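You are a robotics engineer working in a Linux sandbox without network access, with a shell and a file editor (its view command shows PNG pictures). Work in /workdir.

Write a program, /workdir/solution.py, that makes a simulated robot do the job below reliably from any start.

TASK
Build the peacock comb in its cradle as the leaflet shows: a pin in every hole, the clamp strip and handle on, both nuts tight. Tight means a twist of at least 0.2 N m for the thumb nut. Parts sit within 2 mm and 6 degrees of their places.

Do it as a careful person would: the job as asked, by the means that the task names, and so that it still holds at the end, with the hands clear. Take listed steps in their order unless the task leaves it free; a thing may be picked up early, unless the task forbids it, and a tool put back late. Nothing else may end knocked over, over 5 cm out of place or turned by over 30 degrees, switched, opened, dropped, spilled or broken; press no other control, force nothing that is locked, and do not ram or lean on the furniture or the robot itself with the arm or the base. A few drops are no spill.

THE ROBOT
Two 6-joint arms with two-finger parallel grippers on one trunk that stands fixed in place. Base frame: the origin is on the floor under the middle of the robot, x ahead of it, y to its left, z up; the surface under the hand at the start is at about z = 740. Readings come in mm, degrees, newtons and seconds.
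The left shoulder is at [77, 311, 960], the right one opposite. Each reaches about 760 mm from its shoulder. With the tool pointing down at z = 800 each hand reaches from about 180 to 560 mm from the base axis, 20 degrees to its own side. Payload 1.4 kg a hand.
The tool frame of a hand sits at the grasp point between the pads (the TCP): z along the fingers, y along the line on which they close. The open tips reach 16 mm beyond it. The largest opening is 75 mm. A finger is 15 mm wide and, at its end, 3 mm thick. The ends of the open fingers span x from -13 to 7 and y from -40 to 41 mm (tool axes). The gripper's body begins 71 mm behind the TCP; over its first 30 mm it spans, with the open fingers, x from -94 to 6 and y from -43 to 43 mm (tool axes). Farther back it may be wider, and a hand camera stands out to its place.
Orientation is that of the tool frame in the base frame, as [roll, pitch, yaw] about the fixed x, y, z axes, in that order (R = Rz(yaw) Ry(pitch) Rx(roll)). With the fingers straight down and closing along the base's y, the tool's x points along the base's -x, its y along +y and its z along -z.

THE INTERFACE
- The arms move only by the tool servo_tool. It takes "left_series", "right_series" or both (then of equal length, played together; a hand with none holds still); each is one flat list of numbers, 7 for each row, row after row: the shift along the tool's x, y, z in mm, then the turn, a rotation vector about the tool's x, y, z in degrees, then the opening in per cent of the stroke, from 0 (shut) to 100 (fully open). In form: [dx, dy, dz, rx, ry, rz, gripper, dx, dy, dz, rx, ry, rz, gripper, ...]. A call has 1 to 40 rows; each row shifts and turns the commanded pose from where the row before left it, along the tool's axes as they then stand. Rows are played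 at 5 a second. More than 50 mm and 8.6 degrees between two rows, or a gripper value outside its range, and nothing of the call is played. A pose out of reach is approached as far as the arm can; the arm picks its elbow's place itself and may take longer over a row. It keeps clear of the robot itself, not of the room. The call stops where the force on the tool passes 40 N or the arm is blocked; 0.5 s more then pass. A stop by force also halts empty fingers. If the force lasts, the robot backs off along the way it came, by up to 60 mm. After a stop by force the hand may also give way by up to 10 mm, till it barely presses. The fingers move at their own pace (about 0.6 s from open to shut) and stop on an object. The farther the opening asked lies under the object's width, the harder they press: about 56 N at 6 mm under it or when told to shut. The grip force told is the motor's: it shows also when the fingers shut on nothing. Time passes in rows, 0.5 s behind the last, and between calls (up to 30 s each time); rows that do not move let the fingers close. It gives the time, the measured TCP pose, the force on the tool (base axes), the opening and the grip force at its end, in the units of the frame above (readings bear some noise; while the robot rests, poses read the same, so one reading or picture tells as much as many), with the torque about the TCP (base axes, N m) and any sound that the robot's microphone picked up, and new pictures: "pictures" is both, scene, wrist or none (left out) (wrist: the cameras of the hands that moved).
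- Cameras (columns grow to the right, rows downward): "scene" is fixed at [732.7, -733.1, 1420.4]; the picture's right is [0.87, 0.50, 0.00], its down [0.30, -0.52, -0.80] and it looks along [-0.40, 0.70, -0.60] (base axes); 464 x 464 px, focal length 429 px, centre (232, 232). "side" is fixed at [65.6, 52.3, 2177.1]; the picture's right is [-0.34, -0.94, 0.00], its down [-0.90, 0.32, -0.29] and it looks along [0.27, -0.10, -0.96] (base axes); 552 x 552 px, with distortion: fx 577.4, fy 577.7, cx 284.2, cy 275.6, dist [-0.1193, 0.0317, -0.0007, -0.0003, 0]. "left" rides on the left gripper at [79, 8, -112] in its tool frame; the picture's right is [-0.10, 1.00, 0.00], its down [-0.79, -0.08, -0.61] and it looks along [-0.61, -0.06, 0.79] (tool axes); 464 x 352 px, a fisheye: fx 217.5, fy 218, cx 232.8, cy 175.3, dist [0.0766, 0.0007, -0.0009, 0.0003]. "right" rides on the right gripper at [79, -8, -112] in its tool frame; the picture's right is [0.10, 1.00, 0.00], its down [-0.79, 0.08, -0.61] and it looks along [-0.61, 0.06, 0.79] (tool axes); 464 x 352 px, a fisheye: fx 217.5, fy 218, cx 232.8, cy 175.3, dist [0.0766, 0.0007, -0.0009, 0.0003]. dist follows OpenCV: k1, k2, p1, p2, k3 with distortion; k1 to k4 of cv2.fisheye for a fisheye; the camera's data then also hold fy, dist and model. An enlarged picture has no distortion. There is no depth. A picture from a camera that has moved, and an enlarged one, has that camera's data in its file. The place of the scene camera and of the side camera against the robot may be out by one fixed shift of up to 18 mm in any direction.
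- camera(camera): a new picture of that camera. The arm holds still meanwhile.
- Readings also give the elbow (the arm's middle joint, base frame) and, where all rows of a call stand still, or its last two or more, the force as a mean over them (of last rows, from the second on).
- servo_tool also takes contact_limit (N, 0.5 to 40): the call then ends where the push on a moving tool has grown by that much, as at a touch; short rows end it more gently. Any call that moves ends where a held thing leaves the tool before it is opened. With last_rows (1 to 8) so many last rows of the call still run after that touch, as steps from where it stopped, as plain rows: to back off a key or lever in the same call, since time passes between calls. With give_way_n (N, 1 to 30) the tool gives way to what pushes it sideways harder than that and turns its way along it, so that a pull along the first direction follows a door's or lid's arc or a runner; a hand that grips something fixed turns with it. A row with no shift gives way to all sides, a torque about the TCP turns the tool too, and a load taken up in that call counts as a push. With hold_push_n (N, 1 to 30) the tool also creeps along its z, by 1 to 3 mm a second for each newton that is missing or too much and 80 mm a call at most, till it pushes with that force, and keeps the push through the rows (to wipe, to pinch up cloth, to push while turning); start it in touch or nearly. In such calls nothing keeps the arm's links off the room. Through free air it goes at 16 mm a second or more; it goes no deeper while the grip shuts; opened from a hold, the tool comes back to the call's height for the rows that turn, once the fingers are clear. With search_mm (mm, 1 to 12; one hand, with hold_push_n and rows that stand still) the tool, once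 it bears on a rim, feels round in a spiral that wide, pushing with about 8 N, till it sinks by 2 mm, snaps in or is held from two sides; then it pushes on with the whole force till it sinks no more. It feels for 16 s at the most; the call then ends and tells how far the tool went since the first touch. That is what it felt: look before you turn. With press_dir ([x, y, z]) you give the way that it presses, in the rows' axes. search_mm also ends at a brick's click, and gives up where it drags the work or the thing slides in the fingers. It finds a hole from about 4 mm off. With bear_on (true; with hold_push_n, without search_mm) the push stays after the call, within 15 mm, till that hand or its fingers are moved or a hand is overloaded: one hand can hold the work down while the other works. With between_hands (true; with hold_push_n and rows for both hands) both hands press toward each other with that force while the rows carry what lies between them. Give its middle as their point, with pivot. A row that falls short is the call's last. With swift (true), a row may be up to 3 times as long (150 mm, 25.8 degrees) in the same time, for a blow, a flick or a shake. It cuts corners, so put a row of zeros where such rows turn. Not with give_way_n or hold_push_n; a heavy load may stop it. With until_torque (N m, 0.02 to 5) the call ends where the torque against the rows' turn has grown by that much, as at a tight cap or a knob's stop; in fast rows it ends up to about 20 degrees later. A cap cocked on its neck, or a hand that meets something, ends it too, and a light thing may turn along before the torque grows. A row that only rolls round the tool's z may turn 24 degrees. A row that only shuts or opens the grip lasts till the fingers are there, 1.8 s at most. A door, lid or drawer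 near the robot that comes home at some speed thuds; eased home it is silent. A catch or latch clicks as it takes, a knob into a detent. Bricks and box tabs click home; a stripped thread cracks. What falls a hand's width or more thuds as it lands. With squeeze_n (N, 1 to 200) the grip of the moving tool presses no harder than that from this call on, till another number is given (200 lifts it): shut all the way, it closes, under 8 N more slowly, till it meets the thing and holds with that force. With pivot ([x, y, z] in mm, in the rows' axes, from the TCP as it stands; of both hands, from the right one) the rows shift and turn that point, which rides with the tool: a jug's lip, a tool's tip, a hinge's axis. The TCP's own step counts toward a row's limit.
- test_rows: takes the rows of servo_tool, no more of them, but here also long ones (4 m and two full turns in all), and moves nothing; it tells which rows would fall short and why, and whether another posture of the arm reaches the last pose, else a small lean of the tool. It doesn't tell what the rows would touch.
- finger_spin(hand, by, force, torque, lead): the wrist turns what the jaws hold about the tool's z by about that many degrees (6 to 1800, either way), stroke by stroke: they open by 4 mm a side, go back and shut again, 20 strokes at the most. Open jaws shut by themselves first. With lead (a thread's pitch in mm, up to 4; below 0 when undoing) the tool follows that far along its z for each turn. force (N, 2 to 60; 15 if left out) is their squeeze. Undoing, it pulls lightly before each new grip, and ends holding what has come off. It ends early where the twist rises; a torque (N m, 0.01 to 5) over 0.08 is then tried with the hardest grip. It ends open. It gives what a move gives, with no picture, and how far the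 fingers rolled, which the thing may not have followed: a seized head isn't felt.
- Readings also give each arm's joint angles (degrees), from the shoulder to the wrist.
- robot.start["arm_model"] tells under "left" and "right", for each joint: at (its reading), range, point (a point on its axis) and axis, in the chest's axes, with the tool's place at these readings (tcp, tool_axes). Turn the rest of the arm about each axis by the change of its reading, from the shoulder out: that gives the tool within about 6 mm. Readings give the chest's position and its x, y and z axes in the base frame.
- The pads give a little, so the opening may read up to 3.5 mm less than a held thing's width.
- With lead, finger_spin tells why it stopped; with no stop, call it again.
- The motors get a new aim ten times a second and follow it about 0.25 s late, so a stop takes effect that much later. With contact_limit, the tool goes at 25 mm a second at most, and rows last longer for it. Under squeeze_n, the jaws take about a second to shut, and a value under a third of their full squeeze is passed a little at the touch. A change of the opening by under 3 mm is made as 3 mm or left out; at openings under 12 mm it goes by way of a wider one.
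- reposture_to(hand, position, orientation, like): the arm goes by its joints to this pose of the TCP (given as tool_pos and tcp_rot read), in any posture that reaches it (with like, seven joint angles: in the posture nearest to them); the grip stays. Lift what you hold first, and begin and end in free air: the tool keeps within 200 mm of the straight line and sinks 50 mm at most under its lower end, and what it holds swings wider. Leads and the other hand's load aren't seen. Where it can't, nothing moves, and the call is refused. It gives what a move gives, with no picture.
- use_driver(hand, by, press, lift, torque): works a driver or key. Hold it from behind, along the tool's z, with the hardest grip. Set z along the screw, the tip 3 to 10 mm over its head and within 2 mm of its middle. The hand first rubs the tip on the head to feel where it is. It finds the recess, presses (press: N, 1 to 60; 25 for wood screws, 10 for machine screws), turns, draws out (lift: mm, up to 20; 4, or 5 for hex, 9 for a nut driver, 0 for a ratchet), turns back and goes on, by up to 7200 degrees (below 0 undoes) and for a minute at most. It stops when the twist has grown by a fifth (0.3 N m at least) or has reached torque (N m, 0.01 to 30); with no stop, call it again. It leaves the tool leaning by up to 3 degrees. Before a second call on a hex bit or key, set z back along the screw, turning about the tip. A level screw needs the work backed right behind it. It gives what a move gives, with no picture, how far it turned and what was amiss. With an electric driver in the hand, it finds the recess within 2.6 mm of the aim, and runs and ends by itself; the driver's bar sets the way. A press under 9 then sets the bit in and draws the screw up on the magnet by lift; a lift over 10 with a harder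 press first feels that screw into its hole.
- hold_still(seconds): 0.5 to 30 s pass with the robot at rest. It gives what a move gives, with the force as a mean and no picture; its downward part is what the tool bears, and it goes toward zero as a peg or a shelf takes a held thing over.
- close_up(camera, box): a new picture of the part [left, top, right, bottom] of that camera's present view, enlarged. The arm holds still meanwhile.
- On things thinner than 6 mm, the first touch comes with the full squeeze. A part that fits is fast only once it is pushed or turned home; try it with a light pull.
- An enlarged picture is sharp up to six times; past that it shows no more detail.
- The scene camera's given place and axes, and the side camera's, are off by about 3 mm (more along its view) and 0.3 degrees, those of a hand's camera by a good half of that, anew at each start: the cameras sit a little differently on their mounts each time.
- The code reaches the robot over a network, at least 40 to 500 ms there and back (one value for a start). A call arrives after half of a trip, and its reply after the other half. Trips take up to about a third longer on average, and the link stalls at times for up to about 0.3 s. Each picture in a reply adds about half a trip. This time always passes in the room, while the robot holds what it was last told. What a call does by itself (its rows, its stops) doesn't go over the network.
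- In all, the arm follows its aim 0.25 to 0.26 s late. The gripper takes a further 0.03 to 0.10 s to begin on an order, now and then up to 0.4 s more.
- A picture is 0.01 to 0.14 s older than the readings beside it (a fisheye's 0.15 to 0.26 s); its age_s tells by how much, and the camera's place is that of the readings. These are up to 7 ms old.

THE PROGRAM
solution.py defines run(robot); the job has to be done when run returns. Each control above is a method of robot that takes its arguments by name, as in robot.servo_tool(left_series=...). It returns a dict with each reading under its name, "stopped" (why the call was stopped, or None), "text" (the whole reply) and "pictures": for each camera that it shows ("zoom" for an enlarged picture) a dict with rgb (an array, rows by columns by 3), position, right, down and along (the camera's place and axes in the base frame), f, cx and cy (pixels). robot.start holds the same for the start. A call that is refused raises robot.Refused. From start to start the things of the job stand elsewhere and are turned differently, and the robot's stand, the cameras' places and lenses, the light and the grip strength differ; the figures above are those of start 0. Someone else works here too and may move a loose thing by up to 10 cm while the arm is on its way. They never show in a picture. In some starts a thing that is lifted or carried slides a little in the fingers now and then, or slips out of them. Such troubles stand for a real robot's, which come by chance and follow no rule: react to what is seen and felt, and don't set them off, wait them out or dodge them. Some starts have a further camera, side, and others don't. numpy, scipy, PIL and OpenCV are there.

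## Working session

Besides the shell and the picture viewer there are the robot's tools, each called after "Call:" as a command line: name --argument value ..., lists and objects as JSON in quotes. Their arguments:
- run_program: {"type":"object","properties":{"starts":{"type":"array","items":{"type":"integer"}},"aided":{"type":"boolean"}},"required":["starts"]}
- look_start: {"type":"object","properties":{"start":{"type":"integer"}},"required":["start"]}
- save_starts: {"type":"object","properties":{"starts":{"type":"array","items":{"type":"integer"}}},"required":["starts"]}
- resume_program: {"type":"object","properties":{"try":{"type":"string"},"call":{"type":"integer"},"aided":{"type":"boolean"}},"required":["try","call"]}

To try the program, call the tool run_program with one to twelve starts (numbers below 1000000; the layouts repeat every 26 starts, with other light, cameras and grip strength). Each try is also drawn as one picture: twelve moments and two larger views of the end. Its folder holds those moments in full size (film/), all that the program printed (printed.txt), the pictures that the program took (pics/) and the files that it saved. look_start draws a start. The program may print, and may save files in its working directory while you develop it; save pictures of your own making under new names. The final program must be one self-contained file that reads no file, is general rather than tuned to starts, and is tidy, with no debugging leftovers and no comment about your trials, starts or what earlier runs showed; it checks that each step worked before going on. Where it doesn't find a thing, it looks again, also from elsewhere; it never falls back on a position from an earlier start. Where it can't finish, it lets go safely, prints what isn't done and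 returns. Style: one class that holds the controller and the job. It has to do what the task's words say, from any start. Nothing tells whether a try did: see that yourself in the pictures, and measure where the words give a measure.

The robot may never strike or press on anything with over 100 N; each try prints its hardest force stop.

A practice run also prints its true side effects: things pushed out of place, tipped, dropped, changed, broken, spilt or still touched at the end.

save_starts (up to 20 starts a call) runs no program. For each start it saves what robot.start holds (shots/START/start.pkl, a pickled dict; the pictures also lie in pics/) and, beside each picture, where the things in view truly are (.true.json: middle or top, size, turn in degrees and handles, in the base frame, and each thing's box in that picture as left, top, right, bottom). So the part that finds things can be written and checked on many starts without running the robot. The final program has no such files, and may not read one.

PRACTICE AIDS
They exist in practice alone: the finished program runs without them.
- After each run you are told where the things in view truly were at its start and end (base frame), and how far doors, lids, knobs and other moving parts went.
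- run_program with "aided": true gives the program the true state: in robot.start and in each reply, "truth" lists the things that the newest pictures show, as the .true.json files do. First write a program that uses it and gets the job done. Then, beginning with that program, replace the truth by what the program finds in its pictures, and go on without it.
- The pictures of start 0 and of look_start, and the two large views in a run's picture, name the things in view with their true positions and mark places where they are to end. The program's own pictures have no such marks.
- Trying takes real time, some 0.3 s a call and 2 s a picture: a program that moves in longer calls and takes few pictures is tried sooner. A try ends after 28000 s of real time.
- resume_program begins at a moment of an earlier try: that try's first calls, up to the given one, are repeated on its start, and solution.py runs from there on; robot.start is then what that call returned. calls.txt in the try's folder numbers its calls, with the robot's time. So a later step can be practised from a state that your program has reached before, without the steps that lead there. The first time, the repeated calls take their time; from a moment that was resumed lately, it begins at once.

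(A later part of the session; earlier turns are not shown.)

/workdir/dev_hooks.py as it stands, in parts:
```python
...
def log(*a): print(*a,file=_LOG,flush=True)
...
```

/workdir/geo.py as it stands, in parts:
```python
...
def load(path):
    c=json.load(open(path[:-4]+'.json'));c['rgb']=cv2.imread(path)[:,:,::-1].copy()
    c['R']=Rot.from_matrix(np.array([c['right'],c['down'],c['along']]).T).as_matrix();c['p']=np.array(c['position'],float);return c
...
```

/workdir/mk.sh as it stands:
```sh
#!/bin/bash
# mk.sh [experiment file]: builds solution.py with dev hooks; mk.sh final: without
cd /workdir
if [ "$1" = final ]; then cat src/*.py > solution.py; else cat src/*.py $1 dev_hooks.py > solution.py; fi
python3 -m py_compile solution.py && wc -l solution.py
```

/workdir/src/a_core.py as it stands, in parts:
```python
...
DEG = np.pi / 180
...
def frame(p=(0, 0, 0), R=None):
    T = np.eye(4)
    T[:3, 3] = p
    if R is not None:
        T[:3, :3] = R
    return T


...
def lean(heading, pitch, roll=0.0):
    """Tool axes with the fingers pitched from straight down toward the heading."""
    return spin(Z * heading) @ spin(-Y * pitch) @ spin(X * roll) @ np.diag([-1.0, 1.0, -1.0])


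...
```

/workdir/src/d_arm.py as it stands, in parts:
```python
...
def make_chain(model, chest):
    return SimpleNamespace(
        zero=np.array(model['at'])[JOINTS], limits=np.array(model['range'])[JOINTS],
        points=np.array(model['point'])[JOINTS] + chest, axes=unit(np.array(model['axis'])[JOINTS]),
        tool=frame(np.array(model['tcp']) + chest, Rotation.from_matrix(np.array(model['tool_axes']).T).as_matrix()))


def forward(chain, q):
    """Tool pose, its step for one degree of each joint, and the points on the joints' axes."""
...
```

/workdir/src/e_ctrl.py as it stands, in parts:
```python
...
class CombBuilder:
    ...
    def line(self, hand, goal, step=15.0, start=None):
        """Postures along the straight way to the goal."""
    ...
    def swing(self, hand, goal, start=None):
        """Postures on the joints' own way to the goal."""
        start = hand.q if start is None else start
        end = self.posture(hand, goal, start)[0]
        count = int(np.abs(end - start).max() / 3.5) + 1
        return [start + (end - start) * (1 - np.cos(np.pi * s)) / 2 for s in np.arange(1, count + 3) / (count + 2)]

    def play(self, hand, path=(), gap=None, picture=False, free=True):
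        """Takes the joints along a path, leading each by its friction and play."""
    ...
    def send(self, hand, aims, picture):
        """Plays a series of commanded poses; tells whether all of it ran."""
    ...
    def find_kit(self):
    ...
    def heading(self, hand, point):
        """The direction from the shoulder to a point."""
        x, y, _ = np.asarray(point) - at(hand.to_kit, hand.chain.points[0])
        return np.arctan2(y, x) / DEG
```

```bash
cd /workdir; cut -c1-200 runs/008_start5/dev.txt | head -90; for s in 0 5 9 2; do grep -c 'trim True' runs/008_start$s/dev.txt; grep -A6 '^\[\[' runs/008_start$s/dev.txt; grep -c UNSURE runs/008_start$s/dev.txt; done
```

```text
#1 l t5 rows 4 at [-252.4  522.6 1011. ] err [-1.6 -2.1  1.  -0.1  0.1 -0.1] dq [-5.9 -0.6  0.6  0.3 -0.7 -6.1] F [2.1, -0.4, 0.6] [0.04, 0.02, 0.04] gap 75.1 0.1
#2 r t9 rows 18 at [-250.4 -391.9 1009.4] err [ 1.5 -2.6 -0.6 -0.6  0.2  0.1] dq [-55.6   1.9  -1.4  -0.3   0.3 -55.6] F [-0.5, 1.1, 0.0] [0.04, 0.05, -0.01] gap 75.1 0.1
#3 l t15 rows 22 at [-129.4  120.1  936.4] err [ 0.6  0.1 -3.6  0.   0.5  0.2] dq [ 69.3  21.9 -12.6 -24.4   0.   32.1] F [-2.9, 3.4, -0.6] [-0.01, 0.03, -0.03] gap 75.1 0.0
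   look#3 l corr [ 4.62 -4.21  5.41  0.27 -2.59  0.73] found 0.55 n 584 sd [1.48 0.55 0.84 0.12 0.48 0.08] 
   snap 1 s
#4 l t20 rows 10 at [-150.4   29.7  870.8] err [-0.4 -0.3  0.8 -0.   0.2 -0.4] dq [ 10.   24.8 -24.8  11.5  -1.7  -1. ] F [-2.5, 3.9, 0.0] [-0.01, -0.05, 0.03] gap 75.1 0.1
   look#4 l corr [-3.12  0.61 -4.52 -0.07 -1.18 -0.  ] found 0.57 n 517 sd [0.3  0.42 0.46 0.12 0.15 0.1 ] 
   snap 2 s
#5 l t22 rows 0 at [-153.6   30.1  866.4] err [ 0.  -0.2  0.  -0.  -0.  -0. ] dq  F [-2.9, 3.1, 0.2] [0.02, -0.05, 0.02] gap 75.1 0.1
#6 l t23 rows 0 at [-153.6   30.   866.4] err [-0.  -0.1  0.  -0.  -0.  -0. ] dq  F [-3.6, 3.0, -1.3] [0.01, -0.01, -0.03] gap 75.1 0.1
   look#6 l corr [-0.12  0.16 -0.31 -0.01 -0.09  0.01] found 0.58 n 512 sd [0.22 0.34 0.36 0.09 0.11 0.08] 
#9 l t25 rows 0 at [-153.8   29.5  866.4] err [-0.  -0.6  0.4  0.1  0.2 -0.1] dq  F [-3.7, 4.5, -0.3] [0.03, -0.06, 0.02] gap 29.9 0.1
#10 l t26 rows 0 at [-153.8   29.4  866.4] err [-0.  -0.1  0.  -0.  -0.  -0. ] dq  F [-3.7, 4.6, 0.5] [0.0, -0.07, 0.01] gap 29.9 0.1
   look#10 l corr [ 0.04  0.25 -0.06  0.01 -0.07  0.02] found 0.58 n 572 sd [0.2  0.28 0.32 0.08 0.09 0.06] 
#12 l t28 rows 0 at [-153.4   28.7  865.8] err [ 0.4 -0.9 -0.6 -0.3 -0.1 -0. ] dq  F [0.4, -1.0, -0.1] [0.0, 0.0, 0.04] gap 0.0 43.9
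#13 l t29 rows 0 at [-153.4   28.7  865.8] err [ 0. -0. -0.  0.  0.  0.] dq  F [2.0, -0.1, 1.2] [0.01, -0.03, 0.01] gap 0.0 44.5
   look#13 l corr [ 0.24 -0.32 -0.11 -0.05 -0.09 -0.02] found 0.59 n 544 sd [0.19 0.25 0.32 0.08 0.08 0.05] 
#15 l t34 rows 13 at [  2.5 280.7 915.7] err [-0.2  0.2 -1.  -0.4  0.3  0.3] dq [-37.4 -26.1  36.2 -37.   -0.3   0.5] F [1.7, -1.1, 0.0] [0.04, 0.02, 0.03] gap 29.9 0.0
   look#15 l corr [-1.43  1.12 -0.84 -0.09 -0.21  0.21] found 0.65 n 658 sd [0.34 0.33 0.29 0.08 0.12 0.08] 
#16 l t36 rows 3 at [  3.7 279.4 901.7] err [ 0.9 -1.2  0.   0.2 -0.3 -0.1] dq [ 0.2  1.1  1.4 -2.5  0.2 -0.5] F [1.0, -0.6, 1.5] [-0.03, 0.04, 0.03] gap 29.9 0.0
   look#16 l corr [ 0.07  0.8   0.22  0.04 -0.08  0.12] found 0.65 n 670 sd [0.27 0.29 0.23 0.07 0.09 0.07] 
#17 l t38 rows 2 at [ -1.  282.3 900.8] err [-1.2  0.  -1.9  0.   0.5 -0. ] dq [ 0.  -0.3  0.   1.1  0.5  0. ] F [0.9, 0.3, -1.1] [-0.03, -0.04, -0.02] gap 29.9 0.2
#18 l t39 rows 1 at [ -0.8 282.2 900.8] err [-1.1 -0.1 -1.4  0.   0.2 -0.1] dq [ 0.   0.  -0.2  0.   0.  -0.2] F [-1.1, 0.0, -1.3] [-0.03, 0.02, 0.02] gap 29.9 0.0
#19 l t41 rows 1 at [ -1.5 282.6 901. ] err [-1.   0.2 -2.   0.1  0.4 -0.1] dq [ 0.  -0.3  0.   0.   0.  -0.2] F [-1.2, 0.8, -1.6] [0.01, 0.02, 0.01] gap 29.9 0.1
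#20 l t42 rows 1 at [ -0.9 282.4 901.2] err [-1.1  0.1 -0.5  0.1  0.4  0. ] dq [ 0.   0.   0.  -0.4  0.   0. ] F [-2.3, 0.8, -1.1] [0.03, -0.02, 0.01] gap 29.9 0.1
#21 l t44 rows 1 at [  1.7 281.9 904.5] err [ 1.5 -0.2  2.1 -0.1 -0.3  0. ] dq [ 0.   0.  -0.2  0.   0.   0. ] F [-0.5, 0.1, -0.2] [0.0, -0.02, 0.01] gap 29.9 0.0
#22 l t45 rows 1 at [ -1.7 282.6 900.9] err [-1.8  0.4 -1.8  0.1  0.4  0. ] dq [0.  0.  0.3 0.  0.  0. ] F [-1.8, 0.2, -1.0] [-0.01, -0.06, 0.0] gap 29.9 0.0
#23 l t47 rows 1 at [  0.3 282.4 901.6] err [ 0.1  0.2 -0.   0.  -0.   0. ] dq [ 0.   0.   0.  -0.5  0.   0. ] F [-0.1, -0.2, 0.7] [0.0, 0.02, 0.01] gap 29.9 0.0
trim True
#24 l t48 rows 1 at [  0.1 283.7 906. ] err [ 1.   0.3  2.7  0.1 -0.5 -0.2] dq [ 0.  -0.3  0.   0.4  0.5  0.8] F [-0.9, 0.8, -1.5] [-0.03, -0.05, -0.09] gap 29.9 0.1
#25 l t50 rows 1 at [  0.  283.4 904.6] err [ 0.3  0.   1.6  0.1 -0.2 -0.1] dq [0.  0.4 0.  0.  0.  0.5] F [-2.3, 0.5, 0.5] [0.03, -0.01, -0.03] gap 29.9 0.0
#26 l t51 rows 1 at [ -0.1 283.4 902.4] err [ 0.  -0.  -0.5  0.   0.  -0.1] dq [0.  0.2 0.  0.  0.  0. ] F [-2.2, 1.2, 0.4] [-0.01, 0.01, -0.03] gap 29.9 0.0
#27 l t52 rows 1 at [ -0.2 283.1 902.5] err [-0.  -0.   0.1 -0.  -0.   0. ] dq [0.  0.  0.  0.  0.  0.2] F [-0.9, 0.4, -0.1] [0.02, 0.01, -0.04] gap 29.9 0.0
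#28 l t54 rows 1 at [ -0.3 283.4 902.5] err [-0.1  0.1 -0.   0.   0.  -0.1] dq [ 0.   0.   0.   0.   0.  -0.2] F [0.5, 0.0, -0.6] [-0.02, -0.01, 0.02] gap 29.9 0.0
#29 l t55 rows 1 at [ -0.3 283.1 902.5] err [-0.  -0.1 -0.  -0.1  0.   0.1] dq [0.  0.  0.  0.  0.  0.2] F [0.7, 0.0, -1.0] [0.03, 0.04, 0.0] gap 29.9 0.0
#30 l t57 rows 1 at [ -0.3 283.4 902.6] err [ 0.   0.   0.1  0.  -0.  -0.1] dq [ 0.   0.   0.   0.   0.  -0.3] F [0.7, -1.1, 0.1] [-0.01, -0.01, 0.01] gap 29.9 0.0
#31 l t58 rows 1 at [ -0.3 283.  902.6] err [-0.  -0.2 -0.  -0.1  0.   0.1] dq [0.  0.  0.  0.  0.  0.2] F [0.2, 0.4, 0.1] [0.04, 0.0, -0.02] gap 29.9 0.1
trim False
   look#32 l corr [-0.3   0.13 -0.25  0.05  0.04 -0.01] found 0.65 n 652 sd [0.25 0.26 0.23 0.06 0.09 0.07] 
final [ 0.32 -0.4  -0.9   0.97  0.58  0.93]
#33 l t63 rows 13 at [  1.7  62.3 917.9] err [-0.7  1.6  0.2  0.   0.1 -0. ] dq [ 22.6  20.4 -37.   15.5  -1.6  -0.6] F [-3.8, 2.3, -0.6] [-0.02, 0.0, 0.0] gap 29.9 0.1
   look#33 l corr [ 0.29 -0.12  0.39 -0.01 -0.12 -0.15] found 0.64 n 616 sd [0.28 0.19 0.39 0.07 0.1  0.07] 
#34 l t65 rows 4 at [  3.1  60.1 904.5] err [ 0.7 -0.6  1.8 -0.2 -0.2 -0.1] dq [ 0.1  0.4  2.9 -3.2  0.1  0.3] F [0.9, 0.8, 2.6] [0.04, 0.04, 0.01] gap 29.9 0.1
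   look#34 l corr [-0.05 -0.09 -0.23  0.02 -0.04 -0.07] found 0.63 n 659 sd [0.23 0.15 0.31 0.06 0.08 0.06] 
#35 l t67 rows 2 at [  0.5  60.4 901.2] err [-0.5  0.  -0.4 -0.   0.1  0.1] dq [0.  0.  0.5 0.  0.  1.1] F [1.2, -0.7, 0.4] [0.01, 0.03, -0.03] gap 29.9 0.1
trim True
#36 l t69 rows 2 at [  2.7  59.9 902.3] err [ 0.6 -0.6  0.5 -0.2 -0.1  0.2] dq [ 0.   0.   0.  -0.4  0.  -1.1] F [-2.2, 0.8, -0.5] [0.0, 0.03, 0.02] gap 29.9 0.1
#37 l t70 rows 1 at [  2.6  60.  902.2] err [ 0.5 -0.5  1.2 -0.2 -0.1  0.1] dq [ 0.   0.   0.2  0.   0.  -0.2] F [1.2, -0.5, 0.2] [-0.04, 0.05, 0.02] gap 29.9 0.1
#38 l t72 rows 1 at [  2.5  60.1 901.3] err [ 0.6 -0.3  0.3 -0.1 -0.1  0. ] dq [0.  0.  0.2 0.  0.  0. ] F [0.0, 0.1, 0.2] [-0.03, -0.02, -0.03] gap 29.9 0.1
trim True
   look#39 l corr [-0.36  0.07 -0.38  0.02  0.02 -0.05] found 0.63 n 679 sd [0.21 0.15 0.27 0.05 0.07 0.06] 
final [ 0.19 -0.33 -0.14 -0.25 -0.13 -0.05]
#40 l t76 rows 12 at [ -5.3 253.7 916. ] err [ 1.   0.1  1.   0.1 -0.   0.2] dq [-19.4 -21.3  31.6  -9.9   0.4   0. ] F [2.5, -1.2, 0.6] [0.02, -0.01, 0.01] gap 29.9 0.0
   look#40 l corr [ 0.19  0.52 -0.23  0.04  0.01  0.08] found 0.63 n 741 sd [0.28 0.29 0.26 0.06 0.1  0.06] 
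#41 l t78 rows 4 at [ -6.9 254.4 900.3] err [-0.6  0.8  0.3  0.1  0.1  0.2] dq [ 0.   0.6  2.8 -3.5 -0.3 -0.1] F [1.0, 0.6, 1.2] [0.02, 0.04, 0.01] gap 29.9 0.2
   look#41 l corr [-0.12 -0.06 -0.09 -0.07  0.01 -0.03] found 0.63 n 768 sd [0.25 0.25 0.22 0.05 0.08 0.06] 
#42 l t80 rows 1 at [ -6.3 255.7 901.6] err [ 0.  -0.3 -0.2 -0.1 -0.  -0. ] dq [ 0.  -0.2  0.   0.   0.6  0. ] F [2.1, -0.4, -0.3] [-0.05, -0.06, 0.0] gap 29.9 0.0
#43 l t81 rows 1 at [ -6.3 255.9 901.5] err [-0.  -0.  -0.2 -0.1  0.   0.1] dq [ 0.   0.   0.   0.   0.  -0.3] F [0.0, 1.0, 0.0] [0.01, 0.05, 0.02] gap 29.9 0.1
trim True
#44 l t83 rows 2 at [-11.1 253.  902.9] err [ 1.1  0.5  1.   0.1 -0.4  0.1] dq [ 0.  -0.3  0.   1.3 -1.7  0. ] F [1.7, 0.3, -1.1] [-0.02, -0.05, 0.02] gap 29.9 0.1
#45 l t84 rows 1 at [-11.  252.6 899.9] err [ 0.4  0.3 -1.5  0.2  0.  -0.2] dq [0.  0.2 0.  0.  0.  0.9] F [-3.5, 1.2, -0.1] [-0.03, -0.02, -0.01] gap 29.9 0.0
#46 l t86 rows 1 at [-14.  252.8 899.5] err [-1.9  0.3 -2.3  0.1  0.6 -0.1] dq [ 0.  -0.3  0.   0.4  0.   0.5] F [2.5, -0.4, -1.1] [0.0, -0.01, 0.01] gap 29.9 0.0
#47 l t87 rows 1 at [-12.1 252.7 901.5] err [ 0.   0.2 -0.1  0.1  0.1 -0.1] dq [ 0.   0.  -0.4  0.   0.  -0.2] F [-2.2, 0.7, -1.2] [-0.01, 0.01, 0.01] gap 29.9 0.0
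trim True
   look#48 l corr [-0.02 -0.14  0.   -0.08 -0.   -0.02] found 0.63 n 773 sd [0.24 0.24 0.22 0.05 0.08 0.05] 
final [ 0.08  0.27 -0.18 -0.68  1.44  0.22]
#49 l t92 rows 12 at [ -3.7  65.6 916.6] err [-0.4  0.3  0.6  0.3  0.1 -0.2] dq [ 19.3  18.8 -33.5  13.4   0.5  -0.8] F [-3.0, 3.0, -0.5] [-0.05, -0.02, 0.01] gap 29.9 0.1
   look#49 l corr [ 0.26  0.37 -0.17  0.11 -0.07 -0.02] found 0.62 n 664 sd [0.26 0.19 0.35 0.06 0.09 0.06] 
#50 l t94 rows 4 at [ -2.9  63.5 904. ] err [ 0.5 -1.8  3.  -0.4 -0.2 -0.2] dq [-0.  -0.   3.7 -3.9 -0.2  0.3] F [4.1, -2.5, 1.7] [0.09, 0.02, 0.02] gap 29.9 0.1
   look#50 l corr [ 1.03  0.04  1.65  0.02 -0.2   0.01] found 0.61 n 687 sd [0.23 0.16 0.3  0.06 0.08 0.06] 
#51 l t96 rows 2 at [ -0.2  63.6 901.7] err [-0.9  0.6  1.5 -0.1  0.   0.2] dq [ 0.   1.1 -0.9  0.   0.  -1.4] F [-2.3, 2.7, 0.3] [-0.01, 0.03, 0.04] gap 29.9 0.1
#52 l t97 rows 1 at [  0.5  63.1 901.5] err [-0.3  0.1  1.2 -0.1 -0.2 -0. ] dq [ 0.   0.4 -0.4  0.   0.   0. ] F [-2.8, 1.3, -0.5] [0.04, 0.0, -0.01] gap 29.9 0.0
#53 l t98 rows 1 at [  0.6  63.3 901.8] err [ 0.  -0.   0.3 -0.  -0.   0.1] dq [ 0.   0.   0.   0.   0.  -0.2] F [-2.2, 1.7, -0.4] [-0.01, 0.04, -0.01] gap 29.9 0.1
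#54 l t100 rows 1 at [  1.5  62.4 902.3] err [ 1.  -0.7  0.6 -0.2 -0.3 -0. ] dq [0.  0.  0.  0.  0.  0.2] F [1.5, -1.7, 0.1] [0.0, 0.02, -0.04] gap 29.9 0.1
#55 l t102 rows 1 at [  0.1  63.6 898.7] err [-0.6  0.5 -2.   0.1  0.1 -0.1] dq [ 0.   0.   0.3  0.   0.  -0.2] F [1.1, -1.3, 1.2] [-0.01, 0.04, 0.03] gap 29.9 0.1
#56 l t103 rows 1 at [  1.3  62.7 900.1] err [ 0.5 -0.2  0.  -0.1 -0.1  0.2] dq [ 0.   0.  -0.2  0.   0.   0.2] F [-3.9, 2.0, -0.5] [-0.01, 0.02, -0.04] gap 29.9 0.2
#57 l t104 rows 1 at [  1.4  62.8 900. ] err [-0.  -0.1 -0.  -0.   0.   0. ] dq [ 0.   0.   0.   0.   0.  -0.2] F [-1.4, 0.2, -1.5] [-0.05, 0.01, 0.0] gap 29.9 0.1
#58 l t106 rows 1 at [  1.7  62.3 900.8] err [ 0.4 -0.3  0.7 -0.1 -0.2 -0. ] dq [0.  0.  0.  0.  0.  0.2] F [4.7, -3.0, 0.8] [0.09, 0.05, 0.05] gap 29.9 0.1
trim False
#59 l t108 rows 2 at [  5.7  63.5 901.3] err [ 0.9 -0.9 -0.2 -0.2 -0.3 -0.3] dq [ 0.   0.   0.  -0.4  1.4  0.9] F [2.1, -1.8, 0.2] [-0.01, 0.0, -0.05] gap 29.9 0.0
#60 l t109 rows 1 at [  4.8  64.2 900.4] err [ 0.1 -0.3 -0.3 -0.   0.  -0. ] dq [ 0.   0.   0.   0.4  0.  -0.3] F [0.7, -0.5, 0.0] [-0.03, 0.0, 0.0] gap 29.9 0.0
#61 l t110 rows 1 at [  5.2  64.2 900.7] err [ 0.3 -0.1  0.3 -0.  -0.1 -0. ] dq [ 0.   0.   0.   0.   0.  -0.2] F [-0.4, 0.0, -0.5] [-0.01, -0.01, 0.03] gap 29.9 0.0
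#62 l t112 rows 1 at [  5.7  63.5 900.7] err [ 0.6 -0.5 -0.  -0.2 -0.2  0. ] dq [0.  0.  0.  0.  0.  0.2] F [3.3, -2.3, 0.4] [0.01, 0.04, -0.03] gap 29.9 0.1
#63 l t113 rows 1 at [  4.9  64.3 900.4] err [ 0.   0.  -1.6  0.1  0.1 -0. ] dq [ 0.  -0.2  0.   0.4  0.  -0.3] F [1.3, -1.4, -0.1] [-0.02, 0.01, 0.01] gap 29.9 0.1
#64 l t115 rows 1 at [  5.9  63.4 901. ] err [ 1.1 -0.8  0.6 -0.2 -0.3  0.1] dq [0.  0.  0.  0.  0.  0.2] F [5.3, -3.6, 1.4] [0.02, 0.04, 0.02] gap 29.9 0.0
#65 l t116 rows 1 at [  4.1  64.7 900.2] err [-0.7  0.4 -0.1  0.1  0.2 -0. ] dq [ 0.   0.   0.   0.4  0.  -0.3] F [-4.0, 1.2, -1.7] [-0.03, -0.01, 0.03] gap 29.9 0.0
#66 l t118 rows 1 at [  6.9  62.8 904. ] err [ 2.  -1.4  2.6 -0.4 -0.5  0.1] dq [ 0.   0.  -0.2  0.   0.   0. ] F [-5.6, 3.0, -1.2] [-0.03, -0.04, 0.01] gap 29.9 0.1
trim False
   look#67 l corr [-0.95  0.08 -0.99  0.09  0.11 -0.11] found 0.63 n 639 sd [0.22 0.16 0.29 0.06 0.08 0.06] 
final [ 1.12 -1.52  1.53  0.15 -2.26 -0.25]
32
[[-0.22 -0.21  0.61  1.3   0.13 -0.83]
 [ 0.    0.06 -0.11  0.   -0.03 -0.  ]
 [-0.16 -0.06 -0.08 -0.05 -0.05 -0.05]
 [ 0.08  0.29  0.12 -0.32  0.02 -0.01]
 [ 3.27 -3.    1.66 -0.06 -0.96 -0.18]
 [-0.57 -1.38 -0.99  0.03  0.21  0.04]
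 [-0.01  0.01 -0.02  0.    0.   -0.  ]]
[[-0.    0.    0.23  0.    0.16]
 [-0.01 -0.    0.89  0.    0.2 ]
 [-0.23 -0.02  0.45 -0.14  0.  ]
 [ 0.14  0.01  0.4  -0.01 -0.  ]
 [ 0.    0.    0.42 -0.19 -0.  ]
 [ 0.01  0.    0.4   0.    0.08]]
#131 r t220 rows 19 at [-130.3 -120.1  939.8] err [-0.3 -0.1 -0.2 -0.1 -0.2 -0.3] dq [ 58.6   8.6   4.  -28.5   0.5  32. ] F [-0.2, -1.1, 1.0] [0.0, 0.01, 0.02] gap 75.1 0.1
--
[[-0.7  -0.84  1.12  0.38 -1.13  2.41]
 [ 0.    0.02  0.02  0.24  0.02  0.  ]
 [-0.16 -0.04 -0.01  0.01 -0.04 -0.05]
 [ 0.22  0.19 -0.12 -0.02 -0.02 -0.01]
 [ 4.03 -1.33 -0.62 -0.12 -0.12  0.14]
 [-0.32  0.19 -1.21 -0.05  0.09  0.03]
 [-0.    0.    0.01  0.   -0.    0.  ]]
[[ 0.07  0.    0.22  0.   -0.06]
 [-0.08 -0.    0.83  0.    0.1 ]
 [-0.03  0.    0.46  0.01 -0.  ]
 [-0.04 -0.    0.42  0.02 -0.  ]
 [-0.01  0.    0.3  -0.09 -0.  ]
 [ 0.03 -0.    0.41  0.    0.  ]]
0
32
[[ 0.53 -1.18  0.15 -2.    2.43  0.58]
 [ 0.    0.09  0.01 -0.07 -0.02  0.  ]
 [-0.15 -0.03 -0.04  0.   -0.06 -0.04]
 [ 0.    0.17  0.15 -0.28  0.03  0.05]
 [-3.71 -0.57  1.67 -0.17 -0.76  0.06]
 [ 1.33 -1.16 -1.41 -0.03 -0.16  0.01]
 [-0.01  0.    0.    0.   -0.   -0.  ]]
[[-0.02  0.    0.27 -0.    0.05]
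 [ 0.08 -0.01  0.88  0.    0.07]
 [-0.08 -0.02  0.5   0.   -0.  ]
 [-0.08 -0.    0.37  0.05  0.  ]
 [-0.    0.    0.29 -0.15  0.  ]
 [-0.01 -0.    0.32 -0.    0.08]]
#125 r t224 rows 17 at [-132.1 -118.3  938.2] err [-2.1  1.7 -1.8  0.4  0.5  0.4] dq [ 51.4   6.4   7.3 -28.6  -0.6  32.4] F [0.8, -0.2, 1.1] [0.0, 0.06, 0.09] gap 75.1 0.1
--
[[ 0.29 -1.65  1.06 -1.02  1.09  1.1 ]
 [ 0.    0.07  0.02  0.07  0.03 -0.  ]
 [-0.18 -0.04 -0.02 -0.02 -0.03 -0.03]
 [ 0.29  0.27  0.05 -0.11 -0.02  0.  ]
 [ 5.99  3.33 -0.4  -0.07 -0.37 -0.13]
 [ 1.16  0.04 -3.5   0.04 -0.14  0.01]
 [-0.01 -0.   -0.   -0.   -0.    0.  ]]
[[-0.06  0.    0.25 -0.    0.16]
 [ 0.03  0.    0.77  0.    0.2 ]
 [-0.11 -0.02  0.36 -0.18 -0.  ]
 [ 0.05  0.    0.49  0.08  0.  ]
 [-0.    0.    0.2  -0.01 -0.  ]
 [ 0.   -0.    0.43 -0.    0.11]]
0
36
[[-1.26 -1.23  1.23 -0.87 -2.25 -1.27]
 [ 0.    0.06 -0.01  0.05 -0.08 -0.  ]
 [-0.17 -0.05 -0.02  0.03 -0.07 -0.02]
 [ 0.18  0.17 -0.08 -0.15  0.07  0.05]
 [10.26 -3.3  -0.1   0.19 -0.41 -0.73]
 [ 0.96 -0.23 -2.26  0.07 -0.12  0.02]
 [-0.   -0.01 -0.01  0.   -0.   -0.  ]]
[[ 0.12  0.    0.25 -0.    0.17]
 [-0.   -0.01  0.83  0.    0.16]
 [-0.05  0.01  0.5  -0.06 -0.  ]
 [-0.14 -0.    0.41 -0.01 -0.  ]
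 [ 0.08 -0.    0.37  0.    0.04]
 [ 0.07 -0.    0.33 -0.    0.11]]
#122 r t173 rows 23 at [-128.4 -119.3  936.1] err [ 1.6  0.7 -3.9 -0.3  0.1  0.1] dq [ 70.7  25.1 -17.1 -23.1   0.4  32.5] F [-2.2, -2.9, -0.7] [0.0, -0.01, 0.01] gap 75.0 0.0
--
[[-1.21 -0.23  0.65  1.59 -2.06  4.75]
 [ 0.    0.04 -0.04  0.18 -0.03  0.  ]
 [-0.15 -0.06 -0.03 -0.02 -0.06 -0.05]
 [-0.01  0.21 -0.18 -0.11  0.03 -0.04]
 [12.54 -0.47  0.29 -0.14 -0.4   0.58]
 [ 0.04  0.91 -0.21 -0.04  0.07  0.05]
 [-0.    0.01  0.    0.   -0.    0.  ]]
[[-0.08  0.    0.2  -0.   -0.18]
 [ 0.19 -0.03  0.97  0.    0.16]
 [-0.09 -0.02  0.48 -0.1  -0.  ]
 [ 0.01  0.01  0.45  0.01 -0.  ]
 [-0.03  0.    0.35 -0.12 -0.  ]
 [-0.03  0.    0.44 -0.   -0.02]]
0
29
[[-0.32 -0.73  1.16  2.31  1.43  2.43]
 [ 0.    0.06  0.03  0.1   0.06  0.  ]
 [-0.18 -0.06 -0.03 -0.02 -0.05 -0.02]
 [ 0.2   0.1  -0.04  0.03 -0.06 -0.  ]
 [ 8.45  1.08  1.32 -0.   -0.61 -0.39]
 [-0.83  0.23 -1.46 -0.04  0.01 -0.04]
 [-0.   -0.01  0.    0.   -0.    0.  ]]
[[ 0.    0.    0.35 -0.   -0.06]
 [ 0.12 -0.03  0.88  0.    0.01]
 [ 0.03  0.02  0.48  0.02 -0.  ]
 [-0.18 -0.02  0.48 -0.04 -0.  ]
 [ 0.07  0.    0.28  0.   -0.02]
 [ 0.01 -0.    0.42 -0.   -0.04]]
#151 r t227 rows 22 at [-130.  -120.3  937.6] err [-0.  -0.3 -2.4 -0.1  0.5 -0.2] dq [ 66.8  15.1  -3.4 -26.7   0.   32.3] F [-2.1, -1.8, -1.0] [-0.01, 0.05, 0.02] gap 75.0 0.1
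--
[[ 0.24 -1.07  1.14  0.12  0.02  0.18]
 [ 0.    0.05 -0.01  0.2   0.03  0.  ]
 [-0.17 -0.05 -0.02 -0.   -0.04 -0.02]
 [ 0.22  0.17  0.02 -0.09 -0.02 -0.02]
 [ 2.75  3.1   0.53 -0.18 -0.65 -0.14]
 [ 0.32  0.68 -1.22  0.03  0.02 -0.01]
 [-0.   -0.01  0.01 -0.   -0.    0.  ]]
[[ 0.01  0.    0.34 -0.   -0.03]
 [-0.06 -0.01  0.92  0.    0.1 ]
 [-0.12 -0.01  0.44 -0.01 -0.  ]
 [ 0.07  0.    0.47  0.02  0.  ]
 [-0.05  0.    0.34 -0.06 -0.  ]
 [-0.    0.    0.35  0.    0.02]]
0
```

```bash
cd /workdir && cat > tmp/t7.py <<'EOF'
exec(open('/workdir/dv.py').read())
import re
for st in (5,9):
  D=pickle.load(open(f'runs/008_start{st}/log.pkl','rb'));s=pickle.load(open(f'shots/{st}/start.pkl','rb'))
  FT={int(m[1]):np.array(eval(m[2])+eval(m[3])) for m in re.finditer(r'#(\d+) . t.* F (\[.*?\]) (\[.*?\])',open(f'runs/008_start{st}/dev.txt').read())}
  for h in ('left',):
    ch=make_chain(s['arm_model'][h],np.array(s['chest position']));P=[d for d in D if d['kind']=='play' and d['h']==h]
    A=[];B=[]
    for d in P:
        J=forward(ch,d['q'])[1];tau=J[:3].T@FT[d['n']][:3]/DEG/1000+J[3:].T@FT[d['n']][3:]
        A.append(d['cmd']-d['q']);B.append(tau)
        if st==5 and 50<d['n']<68 or st==5 and 16<d['n']<24: print(d['n'],'want',d['path'][-1]-d['q0'] if len(d['path']) else 0,'got',d['q']-d['q0'],'lag',A[-1],'tau',tau)
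    A=np.array(A);B=np.array(B)
    for j in range(6):
        c=np.polyfit(A[:,j],B[:,j],1);print(j,c,'resid deg',np.std(B[:,j]-np.polyval(c,A[:,j]))/abs(c[0]))
EOF
python3 tmp/t7.py
```

```text
17 want [ 0.   -0.31  0.    1.08  0.51  0.  ] got [-0.01 -0.14 -0.02  1.35  0.46  0.02] lag [-0.01 -1.05 -0.04  0.04  0.36 -0.09] tau [-0.19  0.39  0.06 -0.15  0.05 -0.03]
18 want [ 0.    0.   -0.24  0.    0.   -0.25] got [-0.1   0.03 -0.05  0.   -0.16 -0.32] lag [ 0.07 -0.11 -0.69 -0.11  0.19 -0.3 ] tau [ 0.07  0.66  0.76  0.37 -0.05  0.04]
19 want [ 0.   -0.27  0.    0.    0.   -0.25] got [-0.04 -0.1   0.05  0.15 -0.02 -0.33] lag [ 0.01 -1.13 -0.15 -0.25  0.04 -0.25] tau [-0.27  0.81  0.93  0.45  0.11 -0.02]
20 want [ 0.    0.    0.   -0.45  0.    0.  ] got [-0.03  0.11 -0.17  0.01 -0.01  0.03] lag [ 0.01 -0.21  0.07 -0.88  0.04 -0.09] tau [-0.18  0.63  1.06  0.63  0.1  -0.02]
21 want [ 0.    0.   -0.21  0.    0.    0.  ] got [ 0.03 -0.04 -0.55  0.05  0.02  0.01] lag [-0.05 -0.06 -0.25 -0.2   0.01 -0.07] tau [-0.01  0.1   0.2   0.11  0.01  0.01]
22 want [0.   0.   0.31 0.   0.   0.  ] got [ 0.01  0.02  0.6   0.13  0.01 -0.  ] lag [-0.03 -0.12  0.08 -0.27  0.02 -0.06] tau [ 0.06  0.5   0.8   0.43 -0.02  0.01]
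23 want [ 0.    0.    0.   -0.49  0.    0.  ] got [ 0.06 -0.03  0.06 -0.57  0.08 -0.01] lag [-0.08 -0.07 -0.16 -0.47 -0.05 -0.05] tau [ 0.09 -0.29 -0.19 -0.02 -0.04  0.02]
51 want [ 0.    1.12 -0.88  0.    0.   -1.4 ] got [ 0.06  0.74 -0.56 -0.02  0.11 -1.21] lag [-0.08  1.13 -0.78 -0.13 -0.14 -0.53] tau [-0.58  0.08  0.76  0.77  0.16  0.01]
52 want [ 0.    0.38 -0.36  0.    0.    0.  ] got [ 0.03  0.06  0.01 -0.23 -0.02  0.01] lag [-0.05  1.22 -0.91  0.07 -0.   -0.01] tau [ 0.26  0.48  0.94  0.76 -0.05  0.  ]
53 want [ 0.    0.    0.    0.    0.   -0.25] got [ 0.03 -0.02 -0.01  0.01  0.03 -0.18] lag [-0.05  0.01 -0.07 -0.17 -0.05 -0.47] tau [-0.1   0.42  0.84  0.7   0.    0.  ]
54 want [0.   0.   0.   0.   0.   0.25] got [-0.05 -0.06  0.12 -0.42 -0.02  0.3 ] lag [ 0.03  0.04 -0.2   0.25  0.    0.35] tau [ 0.36 -0.17 -0.55 -0.49 -0.12 -0.01]
55 want [ 0.    0.    0.27  0.    0.   -0.25] got [ 0.    0.01  0.67 -0.22 -0.01 -0.41] lag [-0.02 -0.02  0.14  0.06 -0.01 -0.32] tau [ 0.23 -0.71 -0.78 -0.45 -0.1   0.06]
56 want [ 0.    0.   -0.23  0.    0.    0.25] got [ 0.06 -0.01 -0.2  -0.2   0.12  0.46] lag [-0.08 -0.01 -0.71  0.04 -0.14  0.2 ] tau [ 0.31  0.56  1.26  1.05 -0.12  0.01]
57 want [ 0.    0.    0.    0.    0.   -0.25] got [-0.03  0.03 -0.06  0.03 -0.01 -0.26] lag [ 0.01 -0.04 -0.05 -0.19 -0.01 -0.43] tau [ 0.33  0.86  0.81  0.4  -0.13  0.05]
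58 want [0.   0.   0.   0.   0.   0.25] got [-0.16 -0.1   0.08 -0.18 -0.02  0.3 ] lag [ 0.14  0.08 -0.18  0.02 -0.    0.3 ] tau [-0.09 -0.69 -1.56 -1.25  0.08  0.01]
59 want [ 0.    0.    0.   -0.4   1.44  0.94] got [ 0.06  0.02  0.15 -0.86  1.34  0.68] lag [-0.08 -0.03 -0.25 -0.12  0.42  0.55] tau [ 0.25 -0.29 -0.75 -0.65 -0.09 -0.03]
60 want [ 0.    0.    0.    0.35  0.   -0.31] got [-0.03  0.07 -0.06  0.31 -0.12 -0.39] lag [ 0.01 -0.08 -0.04  0.21  0.11 -0.38] tau [ 0.02 -0.07 -0.23 -0.21 -0.03  0.01]
61 want [ 0.    0.    0.    0.    0.   -0.25] got [ 0.08 -0.02  0.01 -0.08  0.01 -0.29] lag [-0.11  0.01 -0.11 -0.06 -0.02 -0.35] tau [ 0.09  0.27  0.24  0.11 -0.02  0.04]
62 want [0.   0.   0.   0.   0.   0.25] got [ 0.01 -0.06  0.21 -0.4  -0.03  0.38] lag [-0.03  0.04 -0.31  0.26  0.02  0.31] tau [ 0.1  -0.44 -1.09 -0.91 -0.04 -0.02]
63 want [ 0.   -0.2   0.    0.35  0.   -0.28] got [-0.04 -0.03 -0.    0.29 -0.   -0.39] lag [ 0.02 -1.06 -0.1   0.23 -0.01 -0.33] tau [ 0.25 -0.07 -0.43 -0.41 -0.09  0.04]
64 want [0.   0.   0.   0.   0.   0.25] got [-0.06  0.01 -0.02 -0.32  0.    0.39] lag [ 0.04 -0.05 -0.08  0.18 -0.01  0.27] tau [ 0.05 -1.12 -2.02 -1.54 -0.01  0.02]
65 want [ 0.    0.    0.    0.35  0.   -0.3 ] got [-0.04  0.07 -0.21  0.71 -0.06 -0.4 ] lag [ 0.02 -0.1   0.11 -0.18  0.06 -0.33] tau [ 0.61  1.14  1.55  1.04 -0.19  0.09]
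66 want [ 0.    0.   -0.21  0.    0.    0.  ] got [ 0.01  0.02 -0.6  -0.21  0.01  0.1 ] lag [-0.03 -0.06 -0.24  0.06 -0.02 -0.11] tau [ 0.28  0.98  1.91  1.5  -0.09  0.04]
0 [-0.55  0.01] resid deg 0.44049316874829614
1 [-0.03  0.01] resid deg 19.836093363710393
2 [-0.63 -0.09] resid deg 1.3434102537883372
3 [-0.28 -0.02] resid deg 2.452846386927756
4 [-0.03 -0.  ] resid deg 3.4252637771425944
5 [-0.06  0.  ] resid deg 0.5469568607776268
0 [-0.55  0.08] resid deg 0.47871563248635235
1 [-0.12  0.03] resid deg 2.5903616530888876
2 [-1.12  0.08] resid deg 0.444954758320441
3 [0.07 0.04] resid deg 6.704455976776764
4 [ 0.06 -0.02] resid deg 1.549580308298282
5 [-0.06  0.01] resid deg 0.6034614540266654
```

```bash
cd /workdir && cat > exp/e2.py <<'EOF'

def run(robot):
    b=CombBuilder(robot);b.find_kit();rnd=np.random.default_rng(1)
    hand=b.hands[0]
    b.play(b.hands[1],b.swing(b.hands[1],hand.to_kit@frame((265,-457,1010),lean(0,0))))
    p=np.array([0,60,900.]);G=frame(p,lean(b.heading(hand,p),33))
    b.play(hand,b.swing(hand,G),gap=30)
    c=hand.q.copy()
    def go(c,tag):
        b.send(hand,[forward(hand.chain,c)[0]],False);_DATA.append(dict(kind='id',tag=tag,c=c.copy(),q=hand.q.copy(),t=b.reply['time_s']))
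    go(c,'c')
    for j in (3,2):
        for d in ([.1]*25+[-.1]*50+[.1]*50+[-.1]*50+[.1]*25):
            c[j]+=d;go(c,j)
    for k in range(30):
        c[5]+=1.1*(-1)**k;go(c,5)
EOF
./mk.sh exp/e2.py
```

```text
758 solution.py
```

Call:
run_program --starts '[5]'

```text
start 5: the program ran to its end; ended at 555 s after 433 calls; force stops 0; side effects: none; picture: runs/009_start5/film.png
truly, at the start (base frame, mm): comb pin middle [531.0, 130.0, 788.0], turned -90.0 degrees; comb pin middle [531.0, 172.0, 788.0], turned -90.0 degrees; comb pin middle [531.0, 214.0, 788.0], turned -90.0 degrees; comb pin middle [531.0, 256.0, 788.0], turned -90.0 degrees; comb pin middle [531.0, -270.0, 788.0], turned -90.0 degrees; comb pin middle [531.0, -312.0, 788.0], turned -90.0 degrees; comb pin middle [531.0, -354.0, 788.0], turned -90.0 degrees; comb pin middle [531.0, -396.0, 788.0], turned -90.0 degrees; clamp strip middle [406.0, 130.0, 765.0], turned -90.0 degrees; comb handle middle [336.0, -291.0, 770.0], turned -109.0 degrees; thumb nut middle [315.0, 63.0, 753.0], turned 90.0 degrees; thumb nut middle [469.0, 118.0, 760.0], turned -108.0 degrees; comb bar middle [511.0, -70.0, 821.0], turned -90.0 degrees; kit board middle [481.0, -70.0, 773.0], turned -90.0 degrees
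truly, at the end (base frame, mm): comb pin middle [531.0, 130.0, 788.0], turned -90.0 degrees; comb pin middle [531.0, 172.0, 788.0], turned -90.0 degrees; comb pin middle [531.0, 214.0, 788.0], turned -90.0 degrees; comb pin middle [531.0, 256.0, 788.0], turned -90.0 degrees; comb pin middle [531.0, -270.0, 788.0], turned -90.0 degrees; comb pin middle [531.0, -312.0, 788.0], turned -90.0 degrees; comb pin middle [531.0, -354.0, 788.0], turned -90.0 degrees; comb pin middle [531.0, -396.0, 788.0], turned -90.0 degrees; clamp strip middle [406.0, 130.0, 765.0], turned -90.0 degrees; comb handle middle [336.0, -291.0, 770.0], turned -109.0 degrees; thumb nut middle [315.0, 63.0, 753.0], turned 90.0 degrees; thumb nut middle [469.0, 118.0, 760.0], turned -108.0 degrees; comb bar middle [511.0, -70.0, 821.0], turned -90.0 degrees; kit board middle [481.0, -70.0, 773.0], turned -90.0 degrees; leaflet middle [806.0, -112.0, 873.0], turned -102.0 degrees
```

```bash
cd /workdir && cat > tmp/t8.py <<'EOF'
exec(open('/workdir/dv.py').read())
D=[d for d in pickle.load(open('runs/009_start5/log.pkl','rb')) if d['kind']=='id']
im=np.full((1000,1800,3),255,np.uint8)
q0=D[0]['q']
for k,j in enumerate((3,2)):
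    E=[d for d in D if d['tag']==j];q=np.array([d['q'] for d in E]);c=np.array([d['c'] for d in E])
    ox=450+k*900
    for g in np.arange(-1.5,1.6,.5): cv2.line(im,(0,int(250-g*160)),(1800,int(250-g*160)),(0,0,0) if g==0 else (200,200,200))
    for i in range(len(q)-1):
        col=[(0,0,255),(255,0,0),(0,160,0),(200,0,200),(0,160,255)][(i+25)//50]
        P=[(int(ox+(q[m,j]-q0[j])*170),int(250-(c[m,j]-q[m,j])*160)) for m in (i,i+1)];cv2.line(im,*P,col,1,cv2.LINE_AA);cv2.circle(im,P[1],3,col,-1)
    for m in range(6):
        cv2.polylines(im,[np.c_[k*900+np.arange(len(q))*4.4,750-(c-q)[:,m]*160].astype(np.int32)],False,[(0,0,0),(255,0,0),(0,160,0),(0,0,255),(200,0,200),(0,160,255)][m],1,cv2.LINE_AA)
cv2.imwrite('tmp/a.png',im)
for d in D[-30:-14]: print(d['c']-d['q'])
EOF
python3 tmp/t8.py
```

```text
[-0.03  0.15 -0.32  0.34 -0.08  0.34]
[ 0.03  0.1  -0.26  0.29 -0.01 -0.49]
[-0.02  0.05 -0.21  0.07 -0.    0.12]
[-0.07  0.12 -0.32  0.16 -0.06 -0.69]
[-0.12  0.11 -0.24  0.08 -0.18  0.09]
[-0.01  0.14 -0.34  0.15 -0.1  -0.32]
[-0.1   0.06 -0.04 -0.26 -0.09  0.38]
[-0.02  0.05 -0.08 -0.2  -0.1  -0.32]
[ 0.02  0.03 -0.04 -0.06  0.01  0.29]
[ 0.02  0.03 -0.05 -0.05  0.03 -0.28]
[-0.03  0.04 -0.03 -0.24 -0.09  0.3 ]
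[-0.09  0.07 -0.1  -0.12 -0.11 -0.5 ]
[-0.11  0.03 -0.13  0.07  0.    0.19]
[-0.09  0.11 -0.25  0.24  0.   -0.59]
[-0.05  0.05 -0.13  0.06  0.02  0.02]
[-0.    0.05 -0.11  0.07  0.09 -0.5 ]
```

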